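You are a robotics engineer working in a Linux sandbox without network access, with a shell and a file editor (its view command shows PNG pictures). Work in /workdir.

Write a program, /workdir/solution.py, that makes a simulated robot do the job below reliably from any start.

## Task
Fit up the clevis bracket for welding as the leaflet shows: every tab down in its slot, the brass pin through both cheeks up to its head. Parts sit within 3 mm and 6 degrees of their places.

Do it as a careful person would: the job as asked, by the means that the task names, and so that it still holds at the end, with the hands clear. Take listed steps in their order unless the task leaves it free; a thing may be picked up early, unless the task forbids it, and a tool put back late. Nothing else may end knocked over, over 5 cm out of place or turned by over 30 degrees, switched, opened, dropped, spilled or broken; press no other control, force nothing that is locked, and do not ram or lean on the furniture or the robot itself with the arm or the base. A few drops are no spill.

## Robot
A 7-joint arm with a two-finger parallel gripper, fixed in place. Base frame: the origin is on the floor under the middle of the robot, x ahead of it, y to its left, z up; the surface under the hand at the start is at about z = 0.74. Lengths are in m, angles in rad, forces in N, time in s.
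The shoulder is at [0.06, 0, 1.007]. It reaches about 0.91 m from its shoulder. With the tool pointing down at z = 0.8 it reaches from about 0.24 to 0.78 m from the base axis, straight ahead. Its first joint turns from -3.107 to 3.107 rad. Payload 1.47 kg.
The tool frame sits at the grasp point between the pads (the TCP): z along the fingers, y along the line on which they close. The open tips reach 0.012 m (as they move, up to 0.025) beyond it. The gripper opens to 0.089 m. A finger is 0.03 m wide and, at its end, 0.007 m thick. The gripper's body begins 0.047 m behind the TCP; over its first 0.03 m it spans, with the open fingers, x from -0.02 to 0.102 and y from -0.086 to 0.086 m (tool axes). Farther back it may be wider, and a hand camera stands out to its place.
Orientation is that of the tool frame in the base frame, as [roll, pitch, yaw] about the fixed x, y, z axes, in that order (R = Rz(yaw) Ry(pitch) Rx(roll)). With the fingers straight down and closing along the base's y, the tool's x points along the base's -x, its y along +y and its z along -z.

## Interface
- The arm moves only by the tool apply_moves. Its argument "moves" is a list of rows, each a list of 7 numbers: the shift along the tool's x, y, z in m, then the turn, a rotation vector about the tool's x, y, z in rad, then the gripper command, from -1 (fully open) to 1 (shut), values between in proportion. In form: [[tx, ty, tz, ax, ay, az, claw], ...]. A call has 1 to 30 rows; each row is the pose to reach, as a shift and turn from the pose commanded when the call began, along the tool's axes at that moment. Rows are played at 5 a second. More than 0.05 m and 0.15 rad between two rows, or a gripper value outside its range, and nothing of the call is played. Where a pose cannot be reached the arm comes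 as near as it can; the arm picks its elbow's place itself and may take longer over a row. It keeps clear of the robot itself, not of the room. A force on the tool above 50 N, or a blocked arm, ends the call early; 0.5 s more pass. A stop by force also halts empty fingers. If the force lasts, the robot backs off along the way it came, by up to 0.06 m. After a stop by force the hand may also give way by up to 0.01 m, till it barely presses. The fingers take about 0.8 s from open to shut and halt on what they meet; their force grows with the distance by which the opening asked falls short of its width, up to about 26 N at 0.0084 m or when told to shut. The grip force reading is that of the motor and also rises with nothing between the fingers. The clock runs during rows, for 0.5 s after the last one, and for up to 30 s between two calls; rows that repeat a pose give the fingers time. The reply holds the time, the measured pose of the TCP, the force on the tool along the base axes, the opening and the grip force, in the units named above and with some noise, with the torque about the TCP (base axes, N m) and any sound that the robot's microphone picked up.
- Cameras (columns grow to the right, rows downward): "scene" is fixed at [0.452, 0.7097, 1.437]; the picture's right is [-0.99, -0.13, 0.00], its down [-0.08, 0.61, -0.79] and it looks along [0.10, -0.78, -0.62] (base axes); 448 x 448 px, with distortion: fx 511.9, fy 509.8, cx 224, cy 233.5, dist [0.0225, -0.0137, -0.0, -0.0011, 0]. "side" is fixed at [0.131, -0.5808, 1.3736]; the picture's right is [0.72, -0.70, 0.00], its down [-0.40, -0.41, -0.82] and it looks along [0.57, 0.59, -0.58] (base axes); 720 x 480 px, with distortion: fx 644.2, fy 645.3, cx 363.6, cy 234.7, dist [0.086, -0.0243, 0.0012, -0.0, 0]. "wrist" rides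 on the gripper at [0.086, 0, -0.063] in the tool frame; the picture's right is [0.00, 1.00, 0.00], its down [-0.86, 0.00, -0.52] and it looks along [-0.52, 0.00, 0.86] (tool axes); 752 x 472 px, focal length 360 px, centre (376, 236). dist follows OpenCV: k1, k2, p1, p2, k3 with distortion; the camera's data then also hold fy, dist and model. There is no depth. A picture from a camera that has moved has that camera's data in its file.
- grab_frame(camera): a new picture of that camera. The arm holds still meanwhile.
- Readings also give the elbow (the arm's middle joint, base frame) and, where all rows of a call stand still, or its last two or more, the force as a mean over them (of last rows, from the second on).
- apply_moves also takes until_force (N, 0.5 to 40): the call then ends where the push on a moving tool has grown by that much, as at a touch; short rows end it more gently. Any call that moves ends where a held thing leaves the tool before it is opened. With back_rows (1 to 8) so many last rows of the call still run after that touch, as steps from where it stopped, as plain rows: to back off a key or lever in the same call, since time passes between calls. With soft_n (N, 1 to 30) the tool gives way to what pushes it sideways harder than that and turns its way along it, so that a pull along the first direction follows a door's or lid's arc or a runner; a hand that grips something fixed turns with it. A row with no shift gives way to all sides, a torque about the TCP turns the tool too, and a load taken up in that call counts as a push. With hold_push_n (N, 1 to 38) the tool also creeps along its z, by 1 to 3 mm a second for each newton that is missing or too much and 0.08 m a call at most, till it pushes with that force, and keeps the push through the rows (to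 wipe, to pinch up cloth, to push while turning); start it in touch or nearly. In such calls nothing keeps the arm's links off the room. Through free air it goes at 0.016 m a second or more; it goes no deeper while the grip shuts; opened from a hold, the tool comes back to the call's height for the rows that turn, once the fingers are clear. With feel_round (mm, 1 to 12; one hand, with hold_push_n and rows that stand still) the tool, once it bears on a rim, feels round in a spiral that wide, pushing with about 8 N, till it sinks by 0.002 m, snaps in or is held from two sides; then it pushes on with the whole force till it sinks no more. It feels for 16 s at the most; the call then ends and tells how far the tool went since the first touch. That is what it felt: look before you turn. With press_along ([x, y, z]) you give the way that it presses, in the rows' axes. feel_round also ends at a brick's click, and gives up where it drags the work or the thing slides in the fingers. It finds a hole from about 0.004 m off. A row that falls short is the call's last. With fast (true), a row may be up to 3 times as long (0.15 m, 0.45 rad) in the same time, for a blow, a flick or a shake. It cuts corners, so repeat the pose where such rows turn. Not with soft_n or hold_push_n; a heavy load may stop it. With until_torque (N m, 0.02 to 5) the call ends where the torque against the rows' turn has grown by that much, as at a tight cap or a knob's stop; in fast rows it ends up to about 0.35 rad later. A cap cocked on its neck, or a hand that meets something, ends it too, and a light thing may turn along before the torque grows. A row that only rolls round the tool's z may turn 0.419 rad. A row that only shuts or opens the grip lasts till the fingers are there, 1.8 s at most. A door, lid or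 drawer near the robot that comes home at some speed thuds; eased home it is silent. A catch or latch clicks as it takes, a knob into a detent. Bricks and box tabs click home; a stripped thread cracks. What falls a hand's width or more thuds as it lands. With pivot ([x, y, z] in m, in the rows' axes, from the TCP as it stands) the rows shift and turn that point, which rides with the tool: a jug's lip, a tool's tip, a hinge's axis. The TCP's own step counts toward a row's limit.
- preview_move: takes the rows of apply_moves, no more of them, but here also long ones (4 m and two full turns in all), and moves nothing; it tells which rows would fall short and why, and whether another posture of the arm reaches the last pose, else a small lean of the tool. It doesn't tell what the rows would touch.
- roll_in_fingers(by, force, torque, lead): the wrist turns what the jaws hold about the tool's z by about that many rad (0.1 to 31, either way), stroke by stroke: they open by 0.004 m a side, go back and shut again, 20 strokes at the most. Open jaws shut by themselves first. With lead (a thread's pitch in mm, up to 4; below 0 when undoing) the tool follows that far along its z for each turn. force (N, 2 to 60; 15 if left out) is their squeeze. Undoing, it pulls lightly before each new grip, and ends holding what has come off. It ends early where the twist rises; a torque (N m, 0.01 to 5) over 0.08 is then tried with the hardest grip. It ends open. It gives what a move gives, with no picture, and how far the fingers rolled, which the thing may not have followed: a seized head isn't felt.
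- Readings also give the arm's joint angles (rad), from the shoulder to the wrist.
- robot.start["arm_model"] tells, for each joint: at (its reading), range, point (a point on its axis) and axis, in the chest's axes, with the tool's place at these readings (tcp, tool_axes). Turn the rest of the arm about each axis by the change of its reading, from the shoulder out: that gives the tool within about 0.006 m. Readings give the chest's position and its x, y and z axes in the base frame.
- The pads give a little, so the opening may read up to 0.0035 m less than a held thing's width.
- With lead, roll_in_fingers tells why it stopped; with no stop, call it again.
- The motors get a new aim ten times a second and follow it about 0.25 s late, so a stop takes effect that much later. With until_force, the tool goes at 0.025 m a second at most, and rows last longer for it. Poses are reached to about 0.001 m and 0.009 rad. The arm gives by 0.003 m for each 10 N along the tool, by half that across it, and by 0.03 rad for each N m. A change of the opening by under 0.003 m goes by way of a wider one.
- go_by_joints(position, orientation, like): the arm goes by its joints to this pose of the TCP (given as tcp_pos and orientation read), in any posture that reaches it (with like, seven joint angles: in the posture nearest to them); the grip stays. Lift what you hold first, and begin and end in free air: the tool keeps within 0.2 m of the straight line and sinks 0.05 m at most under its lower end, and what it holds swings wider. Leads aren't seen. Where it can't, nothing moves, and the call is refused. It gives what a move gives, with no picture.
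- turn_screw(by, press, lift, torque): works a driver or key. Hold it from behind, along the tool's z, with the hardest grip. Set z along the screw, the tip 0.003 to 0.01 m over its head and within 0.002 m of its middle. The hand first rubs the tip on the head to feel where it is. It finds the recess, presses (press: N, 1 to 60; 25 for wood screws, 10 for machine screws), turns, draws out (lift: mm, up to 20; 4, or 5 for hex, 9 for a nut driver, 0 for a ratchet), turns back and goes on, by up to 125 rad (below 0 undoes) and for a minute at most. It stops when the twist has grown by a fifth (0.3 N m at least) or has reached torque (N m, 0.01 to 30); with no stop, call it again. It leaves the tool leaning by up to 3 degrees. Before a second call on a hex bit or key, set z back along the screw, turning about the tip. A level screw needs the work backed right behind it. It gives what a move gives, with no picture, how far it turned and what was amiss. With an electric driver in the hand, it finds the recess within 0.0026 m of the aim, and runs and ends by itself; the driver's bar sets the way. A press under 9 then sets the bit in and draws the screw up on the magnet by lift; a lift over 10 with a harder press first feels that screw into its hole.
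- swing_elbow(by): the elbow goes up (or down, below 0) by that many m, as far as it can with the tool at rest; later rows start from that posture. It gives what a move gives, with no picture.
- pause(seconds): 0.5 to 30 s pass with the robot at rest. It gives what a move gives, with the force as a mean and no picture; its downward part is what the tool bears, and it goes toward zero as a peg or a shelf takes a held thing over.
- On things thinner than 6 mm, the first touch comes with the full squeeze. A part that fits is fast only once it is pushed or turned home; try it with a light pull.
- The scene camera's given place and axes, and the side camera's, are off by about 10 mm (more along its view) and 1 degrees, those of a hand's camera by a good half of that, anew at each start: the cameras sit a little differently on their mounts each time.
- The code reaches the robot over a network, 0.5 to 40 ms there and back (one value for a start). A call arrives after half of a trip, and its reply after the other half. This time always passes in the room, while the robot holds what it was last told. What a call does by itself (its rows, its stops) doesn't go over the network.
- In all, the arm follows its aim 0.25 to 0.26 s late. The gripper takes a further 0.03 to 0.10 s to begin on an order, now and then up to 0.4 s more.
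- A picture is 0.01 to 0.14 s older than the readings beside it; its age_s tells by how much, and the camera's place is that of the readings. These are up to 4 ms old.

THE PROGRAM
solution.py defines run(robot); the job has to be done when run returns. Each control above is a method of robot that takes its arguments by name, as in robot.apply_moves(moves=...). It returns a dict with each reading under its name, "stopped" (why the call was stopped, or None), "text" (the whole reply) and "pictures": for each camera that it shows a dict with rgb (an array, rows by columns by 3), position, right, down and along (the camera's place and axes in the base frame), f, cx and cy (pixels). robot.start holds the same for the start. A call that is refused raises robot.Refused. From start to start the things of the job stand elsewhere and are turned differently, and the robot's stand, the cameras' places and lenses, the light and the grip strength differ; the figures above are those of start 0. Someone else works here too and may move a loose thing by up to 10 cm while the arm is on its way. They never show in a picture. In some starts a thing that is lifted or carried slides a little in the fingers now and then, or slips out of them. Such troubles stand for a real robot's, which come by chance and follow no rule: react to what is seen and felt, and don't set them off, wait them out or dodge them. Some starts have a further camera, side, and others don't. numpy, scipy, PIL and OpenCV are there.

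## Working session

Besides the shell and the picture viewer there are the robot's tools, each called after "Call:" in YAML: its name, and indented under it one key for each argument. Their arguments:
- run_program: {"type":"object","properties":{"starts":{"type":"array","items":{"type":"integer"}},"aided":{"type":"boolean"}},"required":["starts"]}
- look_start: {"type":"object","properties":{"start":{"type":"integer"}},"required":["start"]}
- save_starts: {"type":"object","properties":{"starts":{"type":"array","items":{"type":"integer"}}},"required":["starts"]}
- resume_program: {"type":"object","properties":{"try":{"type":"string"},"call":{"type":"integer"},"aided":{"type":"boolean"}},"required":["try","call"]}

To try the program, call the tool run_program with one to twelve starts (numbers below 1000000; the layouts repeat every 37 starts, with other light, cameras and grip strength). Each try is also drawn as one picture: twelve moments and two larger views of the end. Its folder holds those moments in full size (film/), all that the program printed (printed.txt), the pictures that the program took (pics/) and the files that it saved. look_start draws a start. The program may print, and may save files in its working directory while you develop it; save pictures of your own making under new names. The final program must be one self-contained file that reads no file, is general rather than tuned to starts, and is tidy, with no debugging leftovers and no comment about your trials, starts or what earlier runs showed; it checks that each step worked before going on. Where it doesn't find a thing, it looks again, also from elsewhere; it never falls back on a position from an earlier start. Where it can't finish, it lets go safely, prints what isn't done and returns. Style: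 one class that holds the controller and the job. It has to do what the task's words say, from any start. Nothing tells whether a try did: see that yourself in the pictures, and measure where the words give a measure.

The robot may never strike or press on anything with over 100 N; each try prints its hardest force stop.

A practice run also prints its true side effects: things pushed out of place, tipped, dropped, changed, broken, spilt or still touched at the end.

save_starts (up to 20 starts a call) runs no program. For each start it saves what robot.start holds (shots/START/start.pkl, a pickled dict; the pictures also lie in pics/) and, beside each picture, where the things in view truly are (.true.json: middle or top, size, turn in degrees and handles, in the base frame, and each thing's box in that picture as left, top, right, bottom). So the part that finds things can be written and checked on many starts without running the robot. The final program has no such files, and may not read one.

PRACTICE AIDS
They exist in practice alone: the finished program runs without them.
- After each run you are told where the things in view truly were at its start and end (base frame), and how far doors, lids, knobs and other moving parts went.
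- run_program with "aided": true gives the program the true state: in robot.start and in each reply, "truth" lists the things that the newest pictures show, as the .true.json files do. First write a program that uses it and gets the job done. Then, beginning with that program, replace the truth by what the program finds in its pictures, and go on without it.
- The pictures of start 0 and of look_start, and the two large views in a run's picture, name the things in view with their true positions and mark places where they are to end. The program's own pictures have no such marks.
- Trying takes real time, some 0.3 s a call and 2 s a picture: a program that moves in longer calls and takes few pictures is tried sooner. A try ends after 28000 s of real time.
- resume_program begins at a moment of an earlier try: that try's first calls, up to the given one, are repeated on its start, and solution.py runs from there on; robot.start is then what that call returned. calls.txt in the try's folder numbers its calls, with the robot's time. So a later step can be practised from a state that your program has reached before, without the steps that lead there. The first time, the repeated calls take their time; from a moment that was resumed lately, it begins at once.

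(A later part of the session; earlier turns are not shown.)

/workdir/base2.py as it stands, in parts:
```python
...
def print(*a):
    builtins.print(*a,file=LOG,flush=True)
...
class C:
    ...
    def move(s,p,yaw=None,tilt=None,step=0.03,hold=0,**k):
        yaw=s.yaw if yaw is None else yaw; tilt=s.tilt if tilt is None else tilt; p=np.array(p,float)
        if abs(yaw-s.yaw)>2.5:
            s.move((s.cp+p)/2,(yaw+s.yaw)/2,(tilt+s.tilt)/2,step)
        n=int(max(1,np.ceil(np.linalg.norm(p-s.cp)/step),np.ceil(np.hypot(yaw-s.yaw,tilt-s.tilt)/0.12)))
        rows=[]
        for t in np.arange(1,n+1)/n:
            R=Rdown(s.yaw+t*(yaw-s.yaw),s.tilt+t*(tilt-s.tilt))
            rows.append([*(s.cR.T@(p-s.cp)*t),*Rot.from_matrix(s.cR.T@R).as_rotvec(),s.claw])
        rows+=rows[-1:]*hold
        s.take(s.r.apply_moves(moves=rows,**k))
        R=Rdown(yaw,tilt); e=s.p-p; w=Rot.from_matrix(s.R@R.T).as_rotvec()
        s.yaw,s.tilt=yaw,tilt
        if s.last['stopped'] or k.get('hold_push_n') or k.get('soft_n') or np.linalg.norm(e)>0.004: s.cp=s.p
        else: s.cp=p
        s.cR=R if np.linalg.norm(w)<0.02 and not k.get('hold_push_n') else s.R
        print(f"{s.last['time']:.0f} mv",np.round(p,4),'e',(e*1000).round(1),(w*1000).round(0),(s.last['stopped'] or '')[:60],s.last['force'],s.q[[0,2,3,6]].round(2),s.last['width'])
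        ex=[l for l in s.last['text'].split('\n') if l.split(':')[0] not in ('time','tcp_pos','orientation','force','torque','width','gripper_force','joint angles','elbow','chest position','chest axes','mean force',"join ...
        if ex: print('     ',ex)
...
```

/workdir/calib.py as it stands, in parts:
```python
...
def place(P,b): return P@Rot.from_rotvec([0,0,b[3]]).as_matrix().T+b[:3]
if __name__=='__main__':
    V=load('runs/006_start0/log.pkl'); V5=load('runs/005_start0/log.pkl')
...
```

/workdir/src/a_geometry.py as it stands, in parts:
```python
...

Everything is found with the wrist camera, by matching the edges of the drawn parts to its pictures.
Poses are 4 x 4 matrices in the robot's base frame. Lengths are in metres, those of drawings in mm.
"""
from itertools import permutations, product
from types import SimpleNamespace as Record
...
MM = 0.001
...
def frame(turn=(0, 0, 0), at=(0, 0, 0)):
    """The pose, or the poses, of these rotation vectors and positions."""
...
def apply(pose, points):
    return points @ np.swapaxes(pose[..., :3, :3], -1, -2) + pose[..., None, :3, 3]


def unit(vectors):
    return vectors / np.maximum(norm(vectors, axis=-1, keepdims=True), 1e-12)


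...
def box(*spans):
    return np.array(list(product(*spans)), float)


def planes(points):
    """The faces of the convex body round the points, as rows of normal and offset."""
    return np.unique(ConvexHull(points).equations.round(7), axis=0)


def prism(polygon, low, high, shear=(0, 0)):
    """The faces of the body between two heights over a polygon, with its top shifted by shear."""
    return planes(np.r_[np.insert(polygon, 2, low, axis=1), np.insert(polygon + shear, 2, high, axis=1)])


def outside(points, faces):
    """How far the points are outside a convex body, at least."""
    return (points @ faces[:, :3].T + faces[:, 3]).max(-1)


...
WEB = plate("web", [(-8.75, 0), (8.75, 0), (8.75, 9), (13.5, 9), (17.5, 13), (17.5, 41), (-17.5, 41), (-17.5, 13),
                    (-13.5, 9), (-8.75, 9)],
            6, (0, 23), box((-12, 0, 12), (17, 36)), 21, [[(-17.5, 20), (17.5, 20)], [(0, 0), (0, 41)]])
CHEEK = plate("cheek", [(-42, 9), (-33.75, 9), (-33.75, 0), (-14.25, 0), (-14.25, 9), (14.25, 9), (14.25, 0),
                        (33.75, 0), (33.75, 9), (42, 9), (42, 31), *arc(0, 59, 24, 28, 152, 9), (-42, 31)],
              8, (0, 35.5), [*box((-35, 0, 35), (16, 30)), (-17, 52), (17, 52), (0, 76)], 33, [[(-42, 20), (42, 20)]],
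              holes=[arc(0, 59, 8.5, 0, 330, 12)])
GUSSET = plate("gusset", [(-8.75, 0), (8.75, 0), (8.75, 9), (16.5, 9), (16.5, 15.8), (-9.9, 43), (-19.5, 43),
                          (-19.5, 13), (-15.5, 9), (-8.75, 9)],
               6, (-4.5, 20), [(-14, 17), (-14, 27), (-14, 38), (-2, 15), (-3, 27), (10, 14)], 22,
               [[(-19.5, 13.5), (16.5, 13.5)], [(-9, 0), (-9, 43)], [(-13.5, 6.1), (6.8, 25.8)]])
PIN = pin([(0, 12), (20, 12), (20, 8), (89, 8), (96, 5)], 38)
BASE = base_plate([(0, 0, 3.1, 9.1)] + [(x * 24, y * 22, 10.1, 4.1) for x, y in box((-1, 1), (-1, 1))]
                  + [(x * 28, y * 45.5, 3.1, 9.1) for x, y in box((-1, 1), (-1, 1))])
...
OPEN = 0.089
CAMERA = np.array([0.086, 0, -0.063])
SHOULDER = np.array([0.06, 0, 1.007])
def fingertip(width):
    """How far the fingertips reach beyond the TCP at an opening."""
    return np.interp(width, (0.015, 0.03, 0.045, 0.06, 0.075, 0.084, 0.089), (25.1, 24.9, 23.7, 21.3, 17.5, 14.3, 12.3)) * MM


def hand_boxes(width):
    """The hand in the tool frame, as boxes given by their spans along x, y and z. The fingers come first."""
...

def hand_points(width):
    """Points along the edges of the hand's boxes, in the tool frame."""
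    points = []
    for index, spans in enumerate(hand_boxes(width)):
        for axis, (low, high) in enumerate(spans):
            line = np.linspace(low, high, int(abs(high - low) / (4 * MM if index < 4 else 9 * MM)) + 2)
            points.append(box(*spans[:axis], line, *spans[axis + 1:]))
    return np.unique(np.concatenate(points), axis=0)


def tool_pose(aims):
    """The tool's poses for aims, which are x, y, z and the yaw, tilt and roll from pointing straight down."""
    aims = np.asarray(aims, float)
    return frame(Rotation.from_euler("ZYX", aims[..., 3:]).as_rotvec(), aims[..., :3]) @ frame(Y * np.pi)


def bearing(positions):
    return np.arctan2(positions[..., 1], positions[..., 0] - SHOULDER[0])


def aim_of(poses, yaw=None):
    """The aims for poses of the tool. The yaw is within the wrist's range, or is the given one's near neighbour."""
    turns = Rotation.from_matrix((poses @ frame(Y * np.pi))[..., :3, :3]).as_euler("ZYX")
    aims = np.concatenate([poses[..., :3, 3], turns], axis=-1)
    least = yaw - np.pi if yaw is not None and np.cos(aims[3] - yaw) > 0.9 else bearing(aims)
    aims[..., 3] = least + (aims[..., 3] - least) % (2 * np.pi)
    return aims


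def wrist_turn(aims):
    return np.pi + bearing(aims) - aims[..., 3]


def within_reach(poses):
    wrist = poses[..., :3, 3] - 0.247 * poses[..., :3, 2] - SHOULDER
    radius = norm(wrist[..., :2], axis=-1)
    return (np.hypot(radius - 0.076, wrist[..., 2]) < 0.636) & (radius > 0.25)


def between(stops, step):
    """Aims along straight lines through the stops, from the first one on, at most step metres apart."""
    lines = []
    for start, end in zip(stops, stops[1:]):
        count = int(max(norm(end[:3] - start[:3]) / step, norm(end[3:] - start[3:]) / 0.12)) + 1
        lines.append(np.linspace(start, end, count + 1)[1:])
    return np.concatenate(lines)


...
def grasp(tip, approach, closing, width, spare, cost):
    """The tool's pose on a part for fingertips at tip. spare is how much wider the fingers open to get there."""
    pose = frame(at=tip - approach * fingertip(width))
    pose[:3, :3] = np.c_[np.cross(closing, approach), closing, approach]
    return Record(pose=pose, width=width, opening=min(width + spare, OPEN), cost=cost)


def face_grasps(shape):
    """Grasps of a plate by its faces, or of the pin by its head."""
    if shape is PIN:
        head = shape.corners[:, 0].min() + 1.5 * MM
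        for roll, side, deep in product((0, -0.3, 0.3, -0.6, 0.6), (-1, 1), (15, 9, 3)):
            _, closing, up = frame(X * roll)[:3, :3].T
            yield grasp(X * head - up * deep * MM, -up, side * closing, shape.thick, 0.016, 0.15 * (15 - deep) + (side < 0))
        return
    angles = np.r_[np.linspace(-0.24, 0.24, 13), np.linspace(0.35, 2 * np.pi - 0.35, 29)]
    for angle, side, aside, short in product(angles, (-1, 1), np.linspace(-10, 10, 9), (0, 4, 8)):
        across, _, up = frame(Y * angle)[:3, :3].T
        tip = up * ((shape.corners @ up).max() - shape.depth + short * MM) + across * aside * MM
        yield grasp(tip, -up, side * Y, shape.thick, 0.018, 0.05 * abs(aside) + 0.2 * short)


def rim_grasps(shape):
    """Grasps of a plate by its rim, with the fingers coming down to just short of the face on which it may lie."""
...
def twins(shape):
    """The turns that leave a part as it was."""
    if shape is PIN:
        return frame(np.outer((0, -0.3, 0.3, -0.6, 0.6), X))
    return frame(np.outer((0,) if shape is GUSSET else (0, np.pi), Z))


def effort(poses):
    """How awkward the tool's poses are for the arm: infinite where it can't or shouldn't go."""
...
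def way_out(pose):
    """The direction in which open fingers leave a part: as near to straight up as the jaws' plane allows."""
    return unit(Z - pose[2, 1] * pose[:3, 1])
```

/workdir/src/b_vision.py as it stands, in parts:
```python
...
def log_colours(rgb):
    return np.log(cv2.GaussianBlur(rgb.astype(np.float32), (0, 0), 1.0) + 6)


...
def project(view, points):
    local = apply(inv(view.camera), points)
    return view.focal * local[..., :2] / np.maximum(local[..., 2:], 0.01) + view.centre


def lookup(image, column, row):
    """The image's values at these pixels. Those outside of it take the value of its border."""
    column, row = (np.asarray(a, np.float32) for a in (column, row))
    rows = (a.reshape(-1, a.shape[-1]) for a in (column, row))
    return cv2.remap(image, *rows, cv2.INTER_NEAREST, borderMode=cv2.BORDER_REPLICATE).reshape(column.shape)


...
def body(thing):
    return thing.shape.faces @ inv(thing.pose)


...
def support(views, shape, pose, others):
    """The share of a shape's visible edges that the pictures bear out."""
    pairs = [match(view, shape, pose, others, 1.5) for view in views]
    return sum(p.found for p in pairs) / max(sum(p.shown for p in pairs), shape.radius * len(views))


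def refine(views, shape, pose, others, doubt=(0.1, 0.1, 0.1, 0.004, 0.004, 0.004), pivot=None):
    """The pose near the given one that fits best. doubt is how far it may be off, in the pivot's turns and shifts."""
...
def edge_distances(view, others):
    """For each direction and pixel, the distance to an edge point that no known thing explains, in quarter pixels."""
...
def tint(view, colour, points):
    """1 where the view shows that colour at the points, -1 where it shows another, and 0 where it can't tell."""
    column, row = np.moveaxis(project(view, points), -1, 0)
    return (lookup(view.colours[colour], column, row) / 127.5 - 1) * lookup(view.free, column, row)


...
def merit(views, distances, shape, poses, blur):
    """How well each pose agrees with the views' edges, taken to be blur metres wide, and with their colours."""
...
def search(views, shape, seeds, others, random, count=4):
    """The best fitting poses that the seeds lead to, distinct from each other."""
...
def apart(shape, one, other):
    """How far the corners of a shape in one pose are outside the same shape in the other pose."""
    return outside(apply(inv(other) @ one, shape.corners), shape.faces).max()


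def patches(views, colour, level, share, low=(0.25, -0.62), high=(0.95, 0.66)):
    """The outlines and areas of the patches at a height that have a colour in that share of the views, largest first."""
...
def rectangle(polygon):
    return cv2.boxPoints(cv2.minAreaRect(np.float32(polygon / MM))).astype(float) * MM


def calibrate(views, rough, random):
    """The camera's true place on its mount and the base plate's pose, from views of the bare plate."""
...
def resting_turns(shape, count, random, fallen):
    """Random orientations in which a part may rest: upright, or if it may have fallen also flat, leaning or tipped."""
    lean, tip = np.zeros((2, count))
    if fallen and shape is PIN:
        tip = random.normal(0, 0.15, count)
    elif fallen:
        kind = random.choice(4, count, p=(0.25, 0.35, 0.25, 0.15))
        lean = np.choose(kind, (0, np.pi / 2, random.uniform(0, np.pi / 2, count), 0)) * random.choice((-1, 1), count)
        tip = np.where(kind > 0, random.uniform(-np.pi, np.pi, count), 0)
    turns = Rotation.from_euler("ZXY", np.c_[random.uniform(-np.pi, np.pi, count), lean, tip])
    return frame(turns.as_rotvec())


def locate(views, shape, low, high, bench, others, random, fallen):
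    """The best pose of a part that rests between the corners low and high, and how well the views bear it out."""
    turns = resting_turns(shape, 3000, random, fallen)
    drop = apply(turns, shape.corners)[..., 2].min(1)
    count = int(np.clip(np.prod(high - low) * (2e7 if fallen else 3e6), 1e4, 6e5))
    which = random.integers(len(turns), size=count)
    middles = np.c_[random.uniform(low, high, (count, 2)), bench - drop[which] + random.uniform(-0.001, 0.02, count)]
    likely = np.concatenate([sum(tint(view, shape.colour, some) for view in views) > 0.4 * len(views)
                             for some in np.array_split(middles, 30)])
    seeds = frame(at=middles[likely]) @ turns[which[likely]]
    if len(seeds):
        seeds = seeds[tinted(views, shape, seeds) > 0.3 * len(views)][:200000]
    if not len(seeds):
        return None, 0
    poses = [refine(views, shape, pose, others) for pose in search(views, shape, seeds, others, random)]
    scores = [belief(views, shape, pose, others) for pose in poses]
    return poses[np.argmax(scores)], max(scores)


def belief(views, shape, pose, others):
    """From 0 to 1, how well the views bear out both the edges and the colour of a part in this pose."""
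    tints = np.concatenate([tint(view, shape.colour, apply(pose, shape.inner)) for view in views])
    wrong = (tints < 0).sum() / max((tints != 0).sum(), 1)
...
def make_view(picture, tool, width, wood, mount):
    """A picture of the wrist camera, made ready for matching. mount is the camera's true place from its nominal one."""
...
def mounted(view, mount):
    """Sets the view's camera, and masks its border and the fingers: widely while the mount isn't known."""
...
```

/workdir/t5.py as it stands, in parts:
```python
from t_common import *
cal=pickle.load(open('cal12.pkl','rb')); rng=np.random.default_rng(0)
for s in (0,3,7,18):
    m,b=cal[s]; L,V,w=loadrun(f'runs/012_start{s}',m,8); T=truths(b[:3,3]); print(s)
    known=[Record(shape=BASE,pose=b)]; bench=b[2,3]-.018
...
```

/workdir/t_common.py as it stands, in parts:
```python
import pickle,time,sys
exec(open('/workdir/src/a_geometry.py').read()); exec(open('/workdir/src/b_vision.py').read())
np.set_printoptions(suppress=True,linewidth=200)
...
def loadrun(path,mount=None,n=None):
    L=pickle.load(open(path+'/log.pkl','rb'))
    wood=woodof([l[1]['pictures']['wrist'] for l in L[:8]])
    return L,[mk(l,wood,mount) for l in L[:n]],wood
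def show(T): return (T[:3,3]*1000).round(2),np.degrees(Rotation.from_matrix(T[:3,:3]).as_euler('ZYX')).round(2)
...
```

```bash
cd /workdir && python3 - <<'E'
import re
a=open('src/a_geometry.py').read()
a=a.replace("from itertools import","from functools import lru_cache\nfrom itertools import")
a=a.replace("def hand_points(width):","@lru_cache(maxsize=None)\ndef hand_points(width):")
a=a.replace('''def between(stops, step):''','''def reachable(aim):
    """The aim, drawn in toward the robot as far as its reach demands."""
    aims = aim - np.outer(np.linspace(0, 0.3, 101), np.r_[unit(aim[:2] - SHOULDER[:2]), 0, 0, 0, 0])
    return aims[within_reach(tool_pose(aims)).argmax()]


def between(stops, step):''')
a=a.replace("(-1, 1), (15, 9, 3)):","(-1, 1), (13, 9, 5)):").replace("0.15 * (15 - deep)","0.15 * (13 - deep)")
a=a.replace('''def prism(polygon, low, high, shear=(0, 0)):
    """The faces of the body between two heights over a polygon, with its top shifted by shear."""
    return planes(np.r_[np.insert(polygon, 2, low, axis=1), np.insert(polygon + shear, 2, high, axis=1)])


''','')
open('src/a_geometry.py','w').write(a)
b=open('src/b_vision.py').read()
b=b.replace('''    poses = [refine(views, shape, pose, others) for pose in search(views, shape, seeds, others, random)]
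    scores = [belief(views, shape, pose, others) for pose in poses]
    return poses[np.argmax(scores)], max(scores)


def belief(views, shape, pose, others):
    """From 0 to 1, how well the views bear out both the edges and the colour of a part in this pose."""
''','''    return best_fit(views, shape, search(views, shape, seeds, others, random), others)


def best_fit(views, shape, starts, others):
    """The best of the poses that these starts are refined to, and how well the views bear it out."""
    poses = [refine(views, shape, pose, others) for pose in starts]
    if shape is PIN:
        poses = [pose @ frame(X * np.arctan2(-pose[2, 1], pose[2, 2])) for pose in poses]
    scores = [belief(views, shape, pose, others) for pose in poses]
    return poses[np.argmax(scores)], max(scores)


def overlaps(shape, pose, others):
    """Whether a part in this pose would be inside of another one. The brass pin may pass through the steel."""
    inner = apply(pose, shape.inner)
    return any(outside(inner, body(other)).min() < MM for other in others if other.shape.colour == shape.colour)


def belief(views, shape, pose, others):
    """From 0 to 1, how well the views bear out both the edges and the colour of a part in this pose."""
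    if overlaps(shape, pose, others):
        return 0
''')
b=b.replace('''    middles = np.c_[random.uniform(low, high, (count, 2)), bench - drop[which] + random.uniform(-0.001, 0.02, count)]
''','''    raised = random.uniform(-0.001, np.where(random.random(count) < 0.2 * fallen, 0.06, 0.02))
    middles = np.c_[random.uniform(low, high, (count, 2)), bench - drop[which] + raised]
''')
open('src/b_vision.py','w').write(b)
E
cat > src/c_job.py <<'E'


# Keeping clear

def obstacle(faces, points):
    return Record(faces=faces, points=points, low=points.min(0) - 0.01, high=points.max(0) + 0.01)


def block(polygon, low, high, shear=(0, 0)):
    """The obstacle between two heights over a polygon, with its top shifted by shear."""
    corners = np.r_[np.insert(polygon, 2, low, axis=1), np.insert(polygon + shear, 2, high, axis=1)]
    return obstacle(planes(corners), corners)


def bulk(shape, pose):
    return obstacle(shape.faces @ inv(pose), apply(pose, np.r_[shape.corners, shape.coarse.at]))


def clearance(tools, width, obstacles, load=np.zeros((0, 3))):
    """How far the hand and the points of its load stay from the obstacles in these poses, up to 0.01 m."""
    cloud = apply(tools, np.r_[hand_points(round(width, 3)), load]).reshape(-1, 3)
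    boxes, low, high, least = hand_boxes(width), cloud.min(0), cloud.max(0), 0.01
    for thing in obstacles:
        if (thing.low < high).all() and (thing.high > low).all():
            least = outside(cloud[((cloud > thing.low) & (cloud < thing.high)).all(1)], thing.faces).min(initial=least)
            local = apply(inv(tools), thing.points).reshape(-1, 1, 3)
            local = local[(np.abs(local[:, 0]) < (0.12, 0.1, 0.26)).all(1) & (local[:, 0, 2] < 0.04)]
            least = (np.abs(local - boxes.mean(2)) - np.ptp(boxes, axis=2) / 2).max(2).min(initial=least)
    return least


def room(shape, pose, grip, obstacles):
    """The clearance of the open hand on its way to or from a grasp of a part in this pose."""
    tool = pose @ grip.pose
    tools = frame(at=np.outer(np.linspace(0, STAND_OFF, 4), way_out(tool))) @ tool
    return clearance(tools, grip.opening, obstacles + [bulk(shape, pose)]) if within_reach(tools).all() else 0


def vantage(target, yaw, back, side, height, tilt=0, roll=0):
    """The aim that puts the camera at a height over the target, that far back from it and to its side."""
    aim = np.r_[0, 0, 0, yaw, tilt, roll]
    aim[:3] = target + frame(Z * yaw)[:3, :3] @ (-back, side, height) - tool_pose(aim)[:3, :3] @ CAMERA
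    return reachable(aim)


# The job

def slot(shape, x, y, z, degrees):
    """A part's place on the base plate, from where its foot or its point belongs."""
    return Record(shape=shape, pose=frame(Z * np.radians(degrees), np.array((x, y, z)) * MM) @ frame(at=-shape.foot))


SLOTS = [slot(WEB, 0, 0, -9, 90), slot(CHEEK, 0, -22, -9, 0), slot(CHEEK, 0, 22, -9, 0),
         *(slot(GUSSET, x, side * 45.5, -9, side * 90) for side in (1, -1) for x in (28, -28)),
         slot(PIN, 0, 50, 50, 90)]
STAND_OFF = 0.045
FRONT = 0.14


class FitUp:
    """Moves the arm, keeps track of the parts and fits them up. A step that fails raises RuntimeError."""

    def __init__(self, robot):
        self.robot = robot
        self.random = np.random.default_rng(0)
        self.bench = 0.74
        self.wood = self.mount = self.base = self.held = self.hold = None
        self.parts = [Record(shape=place.shape, pose=None, lost=True, handled=False) for place in SLOTS]
        self.fixtures, self.failed = [], []
        self.sweeps = 0
        self.opening = OPEN
        self.read(robot.start)
        self.aim = aim_of(self.tool)

    # Moving

    def read(self, reply):
        self.tool = frame(Rotation.from_euler("xyz", reply["orientation"]).as_rotvec(), reply["tcp_pos"])
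        self.width = reply["width"]

    def follow(self, aims, **options):
        """Plays the aims as rows, and tells whether the tool got to their end."""
        for some in np.array_split(aims, (len(aims) + 21) // 22):
            steps = inv(tool_pose(self.aim)) @ tool_pose(some)
            claw = np.full(len(some), 1 - 2 * self.opening / OPEN)
            rows = np.c_[steps[:, :3, 3], Rotation.from_matrix(steps[:, :3, :3]).as_rotvec(), claw]
            reply = self.robot.apply_moves(moves=rows.tolist(), **options)
            self.read(reply)
            self.aim, reached = some[-1].copy(), aim_of(self.tool, some[-1, 3])
            astray = norm(reached[3:] - self.aim[3:]) > 0.04 or "hold_push_n" in options
            short = astray or reply["stopped"] or norm(reached[:3] - self.aim[:3]) > 0.008
            if short:
                self.aim = reached if astray else np.r_[reached[:3], self.aim[3:]]
            if self.held:
                self.held.pose = self.tool @ inv(self.hold.pose)
                if self.width < self.hold.width / 2 or "left the tool" in (reply["stopped"] or ""):
                    part, self.held = self.held, None
                    part.lost = True
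                    raise RuntimeError(f"the {part.shape.name} slipped out of the fingers")
            if short:
                return False
        return True

    def shift(self, by, force):
        """Moves the tool straight on, gently, and tells whether it got there without meeting that force."""
        return self.follow(between([self.aim, self.aim + np.r_[by, 0, 0, 0]], 0.01), until_force=force)

    def error(self, goal, point):
        """The way from where a point of the tool is to where it would be with the tool at its goal."""
        return (goal - self.tool)[:3] @ np.append(point, 1)

    def align(self, goal, point):
        """Takes out the small error with which the arm follows its aim."""
        for _ in range(3):
            error = self.error(goal, point)
            if norm(error) > 0.006:
                raise RuntimeError("the hand didn't get to where it should be")
            if norm(error * (1, 1, 0.5)) < 0.45 * MM:
                break
            self.follow(np.tile(self.aim + np.r_[0.8 * error, 0, 0, 0], (2, 1)))

    def grip(self, opening):
        if opening != self.opening:
            self.opening = opening
            self.follow(np.tile(self.aim, (3, 1)))

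    def travel(self, goal):
        """Goes up, over and down to an aim, by the lowest way that is clear of all that is known."""
        load, vias = np.zeros((0, 3)), [None]
        if self.held:
            load = bulk(self.held.shape, inv(self.hold.pose)).points
            load = np.r_[load, load - 0.012 * self.tool[2, :3]]
            vias += list(apply(self.base.pose, box((-FRONT,), (-FRONT, FRONT), (0,)))[:, :2])
        obstacles = self.obstacles(self.held)
        for rise, via in product(np.arange(0, 0.3, 0.015), vias):
            corners = [self.aim, goal] if via is None else [self.aim, np.r_[via, (self.aim + goal)[2:] / 2], goal]
            level = max(self.aim[2], goal[2]) + rise
            stops = [reachable(np.r_[corner[:2], level, corner[3:]]) for corner in corners]
            if clearance(tool_pose(between(stops, 0.008)), self.width, obstacles, load) > 0.008:
                aims = between([self.aim, *stops, goal], 0.015 if self.held else 0.035)
                if not self.follow(np.r_[aims, [goal]]):
                    raise RuntimeError("the arm stopped on its way")
                return
        raise RuntimeError("no way is clear")

    def stand_by(self):
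        """Brings the hand high above the near part of the bench, and the arm into its plain upright posture."""
        place = np.array([0.48, np.clip(self.aim[1], -0.25, 0.25), self.bench + 0.27])
        swing = bearing(place)
        goal = np.r_[place, np.clip(self.aim[3], swing + np.pi / 2, swing + 3 * np.pi / 2), 0, 0]
        if self.base:
            self.travel(goal)
        orientation = Rotation.from_matrix(tool_pose(goal)[:3, :3]).as_euler("xyz")
        self.read(self.robot.go_by_joints(position=place.tolist(), orientation=orientation.tolist(),
                                          like=[swing, 0.1, 0, 1.8, 0, 1.3, wrist_turn(goal)]))
        self.aim = goal

    # Looking

    def others(self, part=None):
        """The base plate and the parts whose places are known, but for this one."""
        return [self.base] + [other for other in self.parts if other is not part and not other.lost]

    def obstacles(self, part=None):
        return self.fixtures + [bulk(other.shape, other.pose) for other in self.others(part)[1:]]

    def shoot(self):
        return self.robot.grab_frame(camera="wrist")["pictures"]["wrist"], self.tool, self.width

    def look(self):
        return make_view(*self.shoot(), self.wood, self.mount)

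    def tour(self, aims):
        """Views from all of the aims, beginning at the end that is nearer."""
        shots = []
        for aim in aims[::-1] if norm(aims[-1] - self.aim) < norm(aims[0] - self.aim) else aims:
            self.travel(aim)
            self.grip(OPEN)
            shots.append(self.shoot())
        if self.wood is None:
            self.wood = np.median([log_colours(picture["rgb"][:260:3, 200:550:3]) for picture, _, _ in shots], (0, 1, 2))
        return [make_view(*shot, self.wood, self.mount) for shot in shots]

    def sweep(self):
        """Views of the whole bench, each time with the hand turned the other way round."""
        self.sweeps += 1
        yaw = np.pi / 2 if self.sweeps % 2 else 3 * np.pi / 2
        return self.tour([reachable(np.array([0.5 + 0.1 * (k % 2), y, self.bench + 0.3, yaw, 0, 0]))
                          for k, y in enumerate(np.linspace(-0.42, 0.42, 8))])

    def look_at(self, pose, wide=False):
        """Views of a place from several sides."""
        target = np.r_[pose[:2, 3], self.bench]
        stands = [(0.5, 0.10, 0.02, 0.215), (0.5, 0.03, 0.11, 0.215), (1.5, 0.10, -0.02, 0.215)]
        if wide:
            stands = [(0.5, 0.15, 0, 0.27), (0.5, 0.06, 0.1, 0.27), (1, 0.08, 0, 0.27), (1.5, 0.15, -0.03, 0.27)]
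        return self.tour([vantage(target, bearing(target) + turn * np.pi, *rest) for turn, *rest in stands])

    def set_up(self):
        """Finds the jig, measures the camera's mount and the base plate, and maps the bench and the parts."""
        self.wood = None
        survey = self.sweep()
        jigs = [polygon for polygon, area in patches(survey, "jig", self.bench + 0.008, 0.3) if 0.01 < area < 0.04]
        if not jigs:
            raise RuntimeError("the jig wasn't found")
        corners = rectangle(jigs[0])
        length = max(np.diff(corners[:3], axis=0), key=norm)
        rough = frame(Z * np.arctan(-length[0] / length[1]), np.r_[corners.mean(0), self.bench + 0.018])
        stands = ((0.25, 0.3, 0), (0.5, 0, 0.3), (0.75, 0.55, 0), (1.25, 0, 0), (1.5, 0.3, -0.3), (1.75, 0.55, 0))
        aims = [vantage(rough[:3, 3], turn * np.pi, 0.2 * np.tan(0.33 - tilt), -0.2 * np.tan(roll), 0.2, tilt, roll)
                for turn, tilt, roll in stands]
        measured = calibrate(self.tour(aims), rough, self.random)
        if measured is None:
            raise RuntimeError("the base plate wasn't found on the jig")
        self.mount, self.base = measured[0], Record(shape=BASE, pose=measured[1])
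        self.bench = self.base.pose[2, 3] - 0.018
        survey = [mounted(view, self.mount) for view in survey]
        self.map_fixtures(survey)
        self.identify(survey)

    def map_fixtures(self, survey):
        """Notes the bench, the racks and the leaflet. What parts rest on is taken a little low, to get at them."""
        floor, middle = self.bench - 1.7 * MM, self.base.pose[:2, 3]
        self.fixtures = [block(box((0, 1.2), (-1, 1)), 0, floor),
                         block(apply(self.base.pose, BASE.corners)[:, :2], floor, floor + 0.018)]
        self.fixtures += [block(polygon, floor, floor + 0.011)
                          for polygon, area in patches(survey, "fixture", self.bench + 0.011, 0.35) if area > 5e-4]
        behind = patches(survey, "steel", self.bench, 1, middle + (0.1, -0.35), middle + (0.5, 0.35))
        self.fixtures += [block(polygon, floor, floor + 0.27, (0.17, 0)) for polygon, area in behind if area > 0.01]

    def spots(self, survey, colour, level):
        """The outlines of the patches on the bench that may be a part which isn't known yet."""
        low, high = self.base.pose[:2, 3] + [(-0.25, -0.45), (0.2, 0.45)]
        known = np.array([other.pose[:2, 3] for other in self.others()])
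        return [polygon for polygon, area in patches(survey, colour, self.bench + level, 1, low, high)
                if 5e-5 < area < 0.008 and norm(known - polygon.mean(0), axis=1).min() > 0.025]

    def identify(self, survey):
        """Gives each part the pose of a patch that it fits best."""
        finds = []
        for colour, shapes in (("steel", (WEB, CHEEK, GUSSET)), ("brass", (PIN,))):
            for polygon in self.spots(survey, colour, 0.025):
                middle = np.r_[polygon.mean(0), self.bench + 0.025]
                views = sorted((view for view in survey if lookup(view.free, *project(view, middle[None]).T)[0]),
                               key=lambda view: norm(view.camera[:3, 3] - middle))[:3]
                span = polygon.min(0) - 0.005, polygon.max(0) + 0.005
                fits = [(*locate(views, shape, *span, self.bench, [self.base], self.random, False), shape)
                        for shape in shapes if views]
                finds += sorted(fits, key=lambda fit: fit[1])[-1:]
        for pose, score, shape in sorted(finds, key=lambda fit: -fit[1]):
            part = next((part for part in self.parts if part.lost and part.shape is shape), None)
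            if part and score > 0.4 and not overlaps(shape, pose, self.others()):
                part.pose, part.lost = pose, False

    def confirm(self, part, views):
        """Measures a part near to where it is thought to be, and tells whether the views show it there."""
        shape, others = part.shape, self.others(part)
        seeds = part.pose @ frame(self.random.normal(0, 0.08, (3000, 3)), self.random.normal(0, 0.004, (3000, 3)))
        pose, score = best_fit(views, shape, [part.pose, *search(views, shape, seeds, others, self.random, 2)], others)
        shown = score > (0.35 if shape is PIN else 0.5)
        if shown:
            part.pose = pose
        return shown

    def places(self, part):
        """Where to look for a lost part: round its last place, on the base plate, then wherever something lies."""
        last = self.base.pose if part.pose is None else part.pose
        yield last
        if norm(last[:2, 3] - self.base.pose[:2, 3]) > 0.05:
            yield self.base.pose
        survey = self.sweep()
        middles = [polygon.mean(0) for level in (0.025, 0.005) for polygon in self.spots(survey, part.shape.colour, level)]
        for middle in sorted(middles, key=lambda middle: norm(middle - last[:2, 3]))[:4]:
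            yield frame(at=np.r_[middle, self.bench])

    def find(self, part):
        """Measures a part's pose from close by. If it isn't where it was, it is searched for, fallen or not."""
        if not part.lost and self.confirm(part, self.look_at(part.pose)):
            return
        part.lost, last = True, part.pose
        for place in self.places(part):
            span = place[:2, 3] - 0.12, place[:2, 3] + 0.12
            pose, score = locate(self.look_at(place, wide=True), part.shape, *span, self.bench, self.others(), self.random, True)
            if score > 0.3:
                part.pose = pose
                if self.confirm(part, self.look_at(pose)):
                    part.lost = False
                    return
                part.pose = last
        raise RuntimeError(f"the {part.shape.name} wasn't found")

    def has_slid(self, part):
        """Looks at the part between the fingers. If it has slid, the hold is corrected."""
        view, others = self.look(), self.others(part)
        pads = self.tool @ frame(at=Z * (fingertip(self.width) - 0.01))
        turn, across, down = box(np.linspace(-0.5, 0.5, 21), np.linspace(-6, 6, 7), np.linspace(-3, 24, 19)).T
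        sink = -way_out(self.tool) @ self.tool[:3, :3]
        slides = frame(np.outer(turn, Y), (np.outer(down, sink) + np.outer(across, np.cross(Y, sink))) * MM)
        seeds = pads @ slides @ inv(pads) @ part.pose
        scores = merit([view], [edge_distances(view, others)], part.shape, seeds, MM)
        scores -= 0.3 * np.abs(turn) + 0.01 * np.abs(across)
        doubt = (0.003, 0.02, 0.003, 0.001, 0.0003, 0.003)
        kept, moved = (refine([view], part.shape, pose, others, doubt, pads) for pose in (part.pose, seeds[scores.argmax()]))
        if support([view], part.shape, moved, others) > support([view], part.shape, kept, others) + 0.08:
            kept = moved
        if apart(part.shape, kept, part.pose) < 1.5 * MM:
            return False
        part.pose, self.hold.pose = kept, inv(kept) @ self.tool
        return True

    # Planning

    def occupant(self, place):
        """The part that sits in a slot, if any."""
        goal = self.base.pose @ place.pose
        for part in self.others(self.held):
            if part.shape is place.shape and norm((part.pose - goal)[:3, 3]) < 2 * MM:
                if apart(part.shape, part.pose, goal) < 3.5 * MM:
                    return part
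        return None

    def ways_in(self, place):
        """The targets in a slot. A part comes from lead to depth short of its pose, and is pushed along way from there."""
        along = self.base.pose[:3, 1]
        way, depth, lead, force = -Z, 0.012, 0.019 * Z + 0.012 * np.sign(place.pose[1, 3].round(3)) * along, 10
        if place.shape is PIN:
            way, depth, lead, force = along, 0.081, -0.012 * along, 15
        return [Record(pose=self.base.pose @ place.pose @ twin, way=way, depth=depth, lead=lead, force=force, cost=0)
                for twin in twins(place.shape)]

    def ways_down(self, part):
        """The targets on the bare bench in front of the jig, from which to take a part anew: upright, or else flat."""
        places = apply(self.base.pose, box((-0.17,), np.linspace(-0.2, 0.2, 9), (-0.014,)))
        free = np.min([outside(places, thing.faces) for thing in self.obstacles(part)[1:]], axis=0)
        place = places[np.argmax(np.minimum(free, 0.09) - 0.05 * norm(places - part.pose[:3, 3], axis=1))]
        turns = [(frame(Z * yaw) @ frame(Y * 0.058 * (part.shape is PIN)), 10) for yaw in np.arange(12) * np.pi / 6]
        if part.shape is not PIN:
            turns += [(frame(Z * yaw) @ frame(X * lean), 25) for yaw, lean in box((0, np.pi), (-np.pi / 2, np.pi / 2))]
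        return [Record(pose=frame(Z * bearing(place), (*place[:2], self.bench - apply(turn, part.shape.corners)[:, 2].min())) @ turn,
                       way=-Z, depth=0.006, lead=0.03 * Z, force=4, cost=cost) for turn, cost in turns]

    def plan(self, part, place):
        """The least awkward grasp and target that leave the hand room. A part that is held keeps its grasp."""
        shape, obstacles = part.shape, self.obstacles(part)
        grips = [self.hold] if self.held else [*face_grasps(shape), *rim_grasps(shape)]
        poses = np.array([grip.pose for grip in grips])
        taking = np.zeros(len(grips))
        if not self.held:
            taking += effort(part.pose @ poses) + [grip.cost for grip in grips]
            for tool in self.failed:
                taking += np.exp(-norm((part.pose @ poses - tool) * (3, 3, 3, 100), axis=(1, 2)) ** 2)
        by_rim = np.array([grip.width > shape.thick for grip in grips])
        targets = (self.ways_in(place) if place else []) + self.ways_down(part)
        costs = np.array([np.where(by_rim & (target.cost == 0), np.inf, taking + target.cost + 1.5 * effort(target.pose @ poses))
                          for target in targets])
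        best, least, gaps = None, np.inf, {0: 0.01} if self.held else {}
        for t, g in zip(*np.unravel_index(np.argsort(costs, axis=None), costs.shape)):
            if costs[t, g] >= least:
                break
            if g not in gaps:
                gaps[g] = room(shape, part.pose, grips[g], obstacles)
            gap = gaps[g] if gaps[g] < 2 * MM else min(gaps[g], room(shape, targets[t].pose, grips[g], obstacles))
            cost = costs[t, g] + 200 * max(0.006 - gap, 0)
            if gap >= 2 * MM and cost < least:
                best, least = (grips[g], targets[t]), cost
        if best is None:
            raise RuntimeError(f"the hand has no room to handle the {shape.name}")
        return best

    # Handling

    def pick(self, part, grip):
        """Takes a part, and draws it out of whatever it is in."""
        shape, others = part.shape, self.others(part)
        goal, tips = part.pose @ grip.pose, Z * fingertip(grip.width)
        out = way_out(goal)
        self.failed.append(goal)
        self.grip(grip.opening)
        self.travel(aim_of(frame(at=out * STAND_OFF) @ goal))
        view = self.look()
        if belief([view], shape, refine([view], shape, part.pose, others, np.repeat((0.01, 0.0005), 3)), others) < 0.3:
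            raise RuntimeError(f"the {shape.name} is no longer where it was")
        self.align(frame(at=out * STAND_OFF) @ goal, tips)
        self.shift(-out * STAND_OFF, 10)
        if norm(self.error(goal, tips)) > 0.004:
            raise RuntimeError(f"the fingers didn't get round the {shape.name}")
        off = self.error(goal, tips) @ self.tool[:3, :3] * (1, 0, 1)
        self.grip(0)
        if abs(self.width - grip.width) > 0.004:
            raise RuntimeError(f"the fingers didn't shut on the {shape.name}")
        pitch = Rotation.from_matrix((inv(self.tool) @ goal)[:3, :3]).as_rotvec() * Y
        off = self.error(goal, tips) @ self.tool[:3, :3] * (1, 0, 1)
        grip.pose = grip.pose @ inv(frame(pitch, tips + off) @ frame(at=-tips))
        point = apply(inv(self.base.pose) @ part.pose, shape.foot[None])[0]
        threaded = shape is PIN and (np.abs(point - (0, 0.015, 0.05)) < (0.012, 0.045, 0.012)).all()
        self.held, self.hold, part.handled = part, grip, True
        if not self.shift(-part.pose[:3, 0] * (point[1] + 0.04) if threaded else Z * 0.02, 20):
            self.release()
            raise RuntimeError(f"the {shape.name} is stuck")
        self.failed.pop()

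    def insert(self, target):
        """Pushes the held part home, feeling for the way in if need be. If it won't go, the hand draws back."""
        goal = target.pose @ self.hold.pose
        hover = frame(at=-target.way * target.depth) @ goal
        foot = apply(inv(self.hold.pose), self.held.shape.foot[None])[0]
        self.travel(aim_of(frame(at=target.lead) @ hover))
        if self.shift(-target.lead, 8):
            self.align(hover, foot)
            self.shift(target.way * (target.depth + 0.005), target.force)
            if target.cost == 0 and self.error(goal, foot) @ target.way > 2 * MM:
                self.follow(np.tile(self.aim, (4, 1)), hold_push_n=12, feel_round=4,
                            press_along=(target.way @ self.tool[:3, :3]).tolist())
            if norm(self.error(goal, foot)) < 2.5 * MM:
                return True
            self.shift(target.way * (self.error(hover, foot) @ target.way), 30)
        self.shift(self.error(hover, foot) + target.lead, 30)
        return False

    def release(self):
        self.held = None
        self.grip(min(self.width + 0.01, OPEN))
        self.shift(way_out(self.tool) * STAND_OFF, 10)

    def deliver(self, part, place):
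        """Takes the held part to its slot, or without one to the bench. On the way it checks how the part is held."""
        for _ in range(5):
            target = self.plan(part, place)[1]
            near = frame(at=target.lead - target.way * target.depth) @ target.pose
            near[0, 3] = min(near[0, 3], self.base.pose[0, 3] - FRONT)
            self.travel(aim_of(near @ self.hold.pose))
            if not self.has_slid(part) and self.insert(target):
                self.release()
                return
        raise RuntimeError(f"the {part.shape.name} won't go where it should")

    def let_go(self):
        """Ends a step that has failed: sets down what is held, opens the fingers and lifts the hand."""
        if self.held:
            with suppress(RuntimeError):
                self.deliver(self.held, None)
        if self.held:
            self.shift(Z * (self.bench - self.tool[2, 3]), 5)
            self.held.lost = True
        self.release()

    # The steps

    def fill(self, place):
        """Takes a part toward its slot: all the way, or to where it can be taken better. Then looks where it is."""
        seated = [self.occupant(other) for other in SLOTS]
        loose = [part for part in self.parts if part.shape is place.shape and not any(part is other for other in seated)]
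        part = min(loose, key=lambda part: norm((part.pose - self.base.pose)[:3, 3]) - part.handled)
        self.find(part)
        self.pick(part, self.plan(part, place)[0])
        self.deliver(part, place)
        self.find(part)

    def unfilled(self):
        return [place for place in SLOTS if not (self.base and self.occupant(place))]

    def advance(self):
        """Does what is due next, and tells whether the bracket has been seen to be complete."""
        self.stand_by()
        if self.base is None:
            self.set_up()
        for part in self.parts:
            if part.lost:
                self.find(part)
        if self.unfilled():
            self.fill(self.unfilled()[0])
            return False
        views = self.look_at(self.base.pose)
        for part in self.parts:
            if not self.confirm(part, views):
                self.find(part)
        return not self.unfilled()

    def work(self):
        faults, setbacks = (RuntimeError, self.robot.Refused), 0
        for _ in range(30):
            try:
                if self.advance():
                    break
            except faults as fault:
                print(f"Setback: {fault}.")
                with suppress(*faults):
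                    self.let_go()
                setbacks += 1
                if setbacks == 12:
                    break
        with suppress(*faults):
            self.stand_by()
        missing = ", ".join(place.shape.name for place in self.unfilled())
        print(f"Not done. Not in place: {missing}." if missing else "The bracket is fitted up.")


def run(robot):
    FitUp(robot).work()
E
sed -i 's/^from functools import lru_cache/from contextlib import suppress\nfrom functools import lru_cache/' src/a_geometry.py
python3 - <<'E'
s=open('/workdir/src/c_job.py').read()
s=s.replace('''        off = self.error(goal, tips) @ self.tool[:3, :3] * (1, 0, 1)
        self.grip(0)
''','''        self.grip(0)
''')
open('/workdir/src/c_job.py','w').write(s)
E
cat > t8.py <<'E'
from t_common import *
exec(open('/workdir/src/c_job.py').read())
cal=pickle.load(open('cal12.pkl','rb'))
def fake(s):
    m,b=cal[s]; L,V,w=loadrun(f'runs/012_start{s}',m,8)
    J=FitUp(Record(start=L[0][2])); J.wood=w; J.mount=m; J.base=Record(shape=BASE,pose=b); J.bench=b[2,3]-.018
    J.map_fixtures(V); return J,V,L
if __name__=='__main__':
  for s in map(int,sys.argv[1:]):
    J,V,L=fake(s); b=J.base.pose; t=time.time(); J.identify(V); print(s,show(b),'identify',round(time.time()-t,1),[p.lost for p in J.parts])
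    print([((f.low+.01-b[:3,3]).round(3),(f.high-.01-b[:3,3]).round(3)) for f in J.fixtures[2:]])
    jig=[p for p,a in patches(V,'jig',.748,.3) if .01<a<.04]; print(rectangle(jig[0]).mean(0)-b[:2,3])
    def follow(aims,**k):
        J.path=aims; J.aim=aims[-1].copy(); J.tool=tool_pose(J.aim); return True
    J.follow=follow
    for place in SLOTS:
        seated=[J.occupant(o) for o in SLOTS]
        part=min([p for p in J.parts if p.shape is place.shape and not any(p is o for o in seated)],key=lambda p:norm((p.pose-b)[:3,3]))
        t=time.time(); g,tg=J.plan(part,place); ob=J.obstacles(part)
        print(part.shape.name,round(time.time()-t,2),'pick',aim_of(part.pose@g.pose).round(3),'put',aim_of(tg.pose@g.pose).round(3),'cost',round(g.cost,2),tg.cost,'room',round(room(part.shape,part.pose,g,ob)*1000,1),round(room(part.shape,tg.pose,g,ob)*1000,1))
        J.aim=aim_of(frame(at=Z*.02)@part.pose@g.pose); J.tool=tool_pose(J.aim); J.held,J.hold,J.width=part,g,g.width
        above=frame(at=tg.lead-tg.way*tg.depth)@tg.pose; near=above.copy(); near[0,3]=b[0,3]-FRONT
        for goal in (near,above):
            t=time.time(); J.travel(aim_of(goal@g.pose)); low=(tool_pose(J.path)@inv(g.pose)@np.append(part.shape.foot,1))[:,2]
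            print('     rows',len(J.path),'foot top',round(low.max()-J.bench,3),round(time.time()-t,2))
        J.held=None; part.pose=tg.pose
E
python3 t8.py 0 17
```

```text
0 (array([574.39,   0.64, 757.39]), array([-0.19,  0.  ,  0.  ])) identify 16.0 [False, False, False, False, False, False, False, False]
[(array([-0.073, -0.104, -0.02 ]), array([ 0.074,  0.096, -0.009])), (array([-0.053,  0.136, -0.02 ]), array([ 0.054,  0.321, -0.009])), (array([ 0.022, -0.367, -0.02 ]), array([ 0.087, -0.139, -0.009])), (array([-0.066, -0.259, -0.02 ]), array([-0.026, -0.149, -0.009])), (array([ 0.167, -0.187, -0.02 ]), array([ 0.219, -0.144, -0.009])), (array([-0.223,  0.633, -0.02 ]), array([-0.096,  0.641, -0.009])), (array([-0.316,  0.631, -0.02 ]), array([-0.231,  0.643, -0.009])), (array([ 0.159, -0.202, -0.02 ]), array([ 0.207, -0.169, -0.009])), (array([ 0.264, -0.049, -0.02 ]), array([ 0.297, -0.019, -0.009])), (array([-0.028,  0.633, -0.02 ]), array([ 0.062,  0.641, -0.009])), (array([ 0.104, -0.329, -0.02 ]), array([0.669, 0.326, 0.25 ]))]
[-0.00063632 -0.00438897]
web 0.78 pick [0.574 0.179 0.788 4.717 0.008 0.017] put [0.574 0.001 0.793 4.709 0.    0.   ] cost 0.0 0 room 9.0 9.0
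     rows 20 foot top 0.04 0.02
     rows 13 foot top 0.04 0.01
cheek 0.8 pick [ 0.575  0.236  0.817  3.14  -0.013  0.   ] put [ 0.574 -0.021  0.823  3.138 -0.     0.   ] cost 0.0 0 room 9.0 9.0
     rows 25 foot top 0.04 0.03
     rows 13 foot top 0.04 0.01
cheek 0.88 pick [ 0.575  0.294  0.816  3.135 -0.001  0.   ] put [ 0.574  0.023  0.823  3.138 -0.     0.   ] cost 0.0 0 room 9.0 4.0
     rows 24 foot top 0.04 0.02
     rows 13 foot top 0.04 0.01
gusset 0.92 pick [ 0.633 -0.168  0.787  3.147 -0.014  0.005] put [0.603 0.049 0.794 4.709 0.    0.   ] cost 0.38 0 room 9.0 6.5
     rows 34 foot top 0.055 0.18
     rows 15 foot top 0.04 0.01
gusset 0.93 pick [ 0.633 -0.222  0.787  0.003  0.011  0.001] put [0.547 0.049 0.794 1.567 0.    0.   ] cost 0.38 0 room 9.0 6.5
     rows 28 foot top 0.04 0.02
     rows 11 foot top 0.04 0.01
gusset 0.7 pick [ 0.633 -0.276  0.787  0.013  0.003 -0.031] put [ 0.602 -0.048  0.794  4.709  0.     0.   ] cost 0.38 0 room 9.0 6.5
     rows 46 foot top 0.055 0.11
     rows 15 foot top 0.04 0.01
gusset 0.57 pick [ 0.632 -0.33   0.787  3.163  0.005  0.03 ] put [ 0.546 -0.048  0.794  1.567  0.     0.   ] cost 0.38 0 room 9.0 6.5
     rows 53 foot top 0.04 0.08
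     rows 11 foot top 0.04 0.01
pin 0.03 pick [ 0.529 -0.257  0.776  1.564 -0.012  0.   ] put [ 0.574 -0.044  0.819  1.567  0.     0.   ] cost 0.0 0 room 3.4 3.5
     rows 15 foot top 0.069 0.01
     rows 15 foot top 0.083 0.08
17 (array([675.32, 100.39, 757.35]), array([-0.23,  0.  ,  0.  ])) identify 14.4 [False, False, False, False, False, False, False, False]
[(array([-0.077, -0.109, -0.02 ]), array([ 0.073,  0.093, -0.009])), (array([-0.057,  0.138, -0.02 ]), array([ 0.053,  0.318, -0.009])), (array([ 0.018, -0.364, -0.02 ]), array([ 0.086, -0.142, -0.009])), (array([-0.069, -0.259, -0.02 ]), array([-0.024, -0.144, -0.009])), (array([ 0.211, -0.174, -0.02 ]), array([ 0.253, -0.092, -0.009])), (array([-0.417, -0.439, -0.02 ]), array([-0.362, -0.412, -0.009])), (array([ 0.248, -0.004, -0.02 ]), array([ 0.273,  0.033, -0.009])), (array([ 0.149, -0.256, -0.02 ]), array([0.671, 0.349, 0.25 ]))]
[-0.00156565 -0.00539119]
web 0.82 pick [0.675 0.279 0.787 4.704 0.008 0.009] put [0.675 0.1   0.793 4.708 0.    0.   ] cost 0.0 0 room 9.0 9.0
     rows 20 foot top 0.04 0.01
     rows 13 foot top 0.04 0.01
cheek 0.74 pick [ 0.675  0.335  0.817  3.14  -0.002 -0.   ] put [ 0.675  0.078  0.823  3.138 -0.     0.   ] cost 0.0 0 room 9.0 9.0
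     rows 25 foot top 0.04 0.02
     rows 13 foot top 0.04 0.01
cheek 0.85 pick [0.671 0.393 0.816 3.14  0.118 0.003] put [0.671 0.122 0.823 3.138 0.12  0.   ] cost 0.0 0 room 9.0 4.0
     rows 24 foot top 0.04 0.02
     rows 13 foot top 0.04 0.01
gusset 0.82 pick [ 0.734 -0.069  0.788  3.144 -0.014  0.005] put [0.704 0.149 0.794 4.708 0.    0.   ] cost 0.38 0 room 9.0 6.5
     rows 34 foot top 0.055 0.18
     rows 15 foot top 0.04 0.01
gusset 0.9 pick [ 0.735 -0.123  0.787  3.139 -0.025 -0.005] put [0.648 0.149 0.794 4.708 0.    0.   ] cost 0.38 0 room 9.0 6.5
     rows 28 foot top 0.04 0.04
     rows 11 foot top 0.04 0.01
gusset 0.97 pick [ 0.734 -0.177  0.787  3.153 -0.015  0.013] put [0.703 0.052 0.794 1.567 0.    0.   ] cost 0.38 0 room 9.0 6.5
     rows 26 foot top 0.055 0.14
     rows 15 foot top 0.04 0.02
gusset 1.19 pick [ 0.733 -0.231  0.788  3.149  0.023  0.004] put [0.647 0.053 0.795 1.567 0.04  0.   ] cost 0.38 0 room 9.0 4.1
     rows 53 foot top 0.04 0.13
     rows 11 foot top 0.04 0.01
pin 0.04 pick [ 0.629 -0.158  0.78   1.56   0.021 -0.   ] put [0.675 0.056 0.819 1.567 0.    0.   ] cost 0.0 0 room 6.9 3.5
     rows 15 foot top 0.068 0.01
     rows 15 foot top 0.083 0.13<string>:354: UserWarning: Gimbal lock detected. Setting third angle to zero since it is not possible to uniquely determine all angles.
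```

```bash
cd /workdir && python3 - <<'E'
a=open('src/a_geometry.py').read()
a=a.replace('''    turns = Rotation.from_matrix((poses @ frame(Y * np.pi))[..., :3, :3]).as_euler("ZYX")
    aims = np.concatenate([poses[..., :3, 3], turns], axis=-1)
''','''    x, y, z, position = np.moveaxis(poses @ frame(Y * np.pi), (-1, -2), (0, 1))[:, :3]
    aims = np.stack([*position, np.arctan2(x[1], x[0]), np.arctan2(-x[2], np.hypot(*x[:2])), np.arctan2(y[2], z[2])], -1)
''')
open('src/a_geometry.py','w').write(a)
E
cat > t9.py <<'E'
from t8 import *
a=np.array([.5,.1,.9,2.,.3,-.2]); print(aim_of(tool_pose(a)),aim_of(tool_pose(np.array([a,a]))))
ims=[]
for s in cal:
    J,V,L=fake(s); b=J.base.pose
    T=[t for l in L for t in l[1]['truth'] if 'leaf' in t['name']]
    x,y=np.mgrid[-.3:.5:.002,-.5:.5:.002]
    t=np.array([tint(v,'steel',np.dstack([x+b[0,3],y+b[1,3],x*0+J.bench])) for v in V])
    im=np.dstack([((t<-.3).sum(0)==0)*160*((t!=0).sum(0)>1),(t!=0).sum(0)*20,(t>0).sum(0)*20]).astype(np.uint8)
    px=lambda p:np.int32((p[:,:2]-b[:2,3]-(-.3,-.5))/.002)[:,::-1]
    for f in J.fixtures[1:]:
        p=f.points[f.points[:,2]<J.bench+.001]
        if len(p)>2: cv2.polylines(im,[cv2.convexHull(px(p))],True,(0,255,255),1)
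    if T:
        c=np.array(T[0]['centre']); print(s,c[:2]-b[:2,3],T[0]['size'],T[0]['yaw'])
        R=frame(Z*np.radians(T[0]['yaw']),c); sz=np.array(T[0]['size'])/2
        cv2.polylines(im,[cv2.convexHull(px(apply(R,box((-sz[0],sz[0]),(-sz[1],sz[1]),(0,)))))],True,(255,255,255),1)
    ims.append(im)
cv2.imwrite('v/a.png',cv2.resize(np.vstack([np.hstack(ims[:4]),np.hstack(ims[4:])]),None,fx=.8,fy=.8,interpolation=cv2.INTER_AREA))
E
python3 t9.py
```

```text
[ 0.5  0.1  0.9  2.   0.3 -0.2] [[ 0.5  0.1  0.9  2.   0.3 -0.2]
 [ 0.5  0.1  0.9  2.   0.3 -0.2]]
0 [ 0.26061368 -0.09863896] [0.42, 0.193, 0.265] -109.0
1 [0.33577934 0.02680342] [0.42, 0.193, 0.265] -86.0
3 [ 0.24722247 -0.10026386] [0.42, 0.193, 0.265] -83.0
7 [ 0.23591166 -0.02902274] [0.42, 0.193, 0.265] -98.0
17 [ 0.24868435 -0.04339119] [0.42, 0.193, 0.265] -92.0
18 [0.25616125 0.03012155] [0.42, 0.193, 0.265] -89.0
39 [ 0.25925008 -0.04632355] [0.42, 0.193, 0.265] -92.0
50 [0.25760312 0.05890626] [0.42, 0.193, 0.265] -107.0
```

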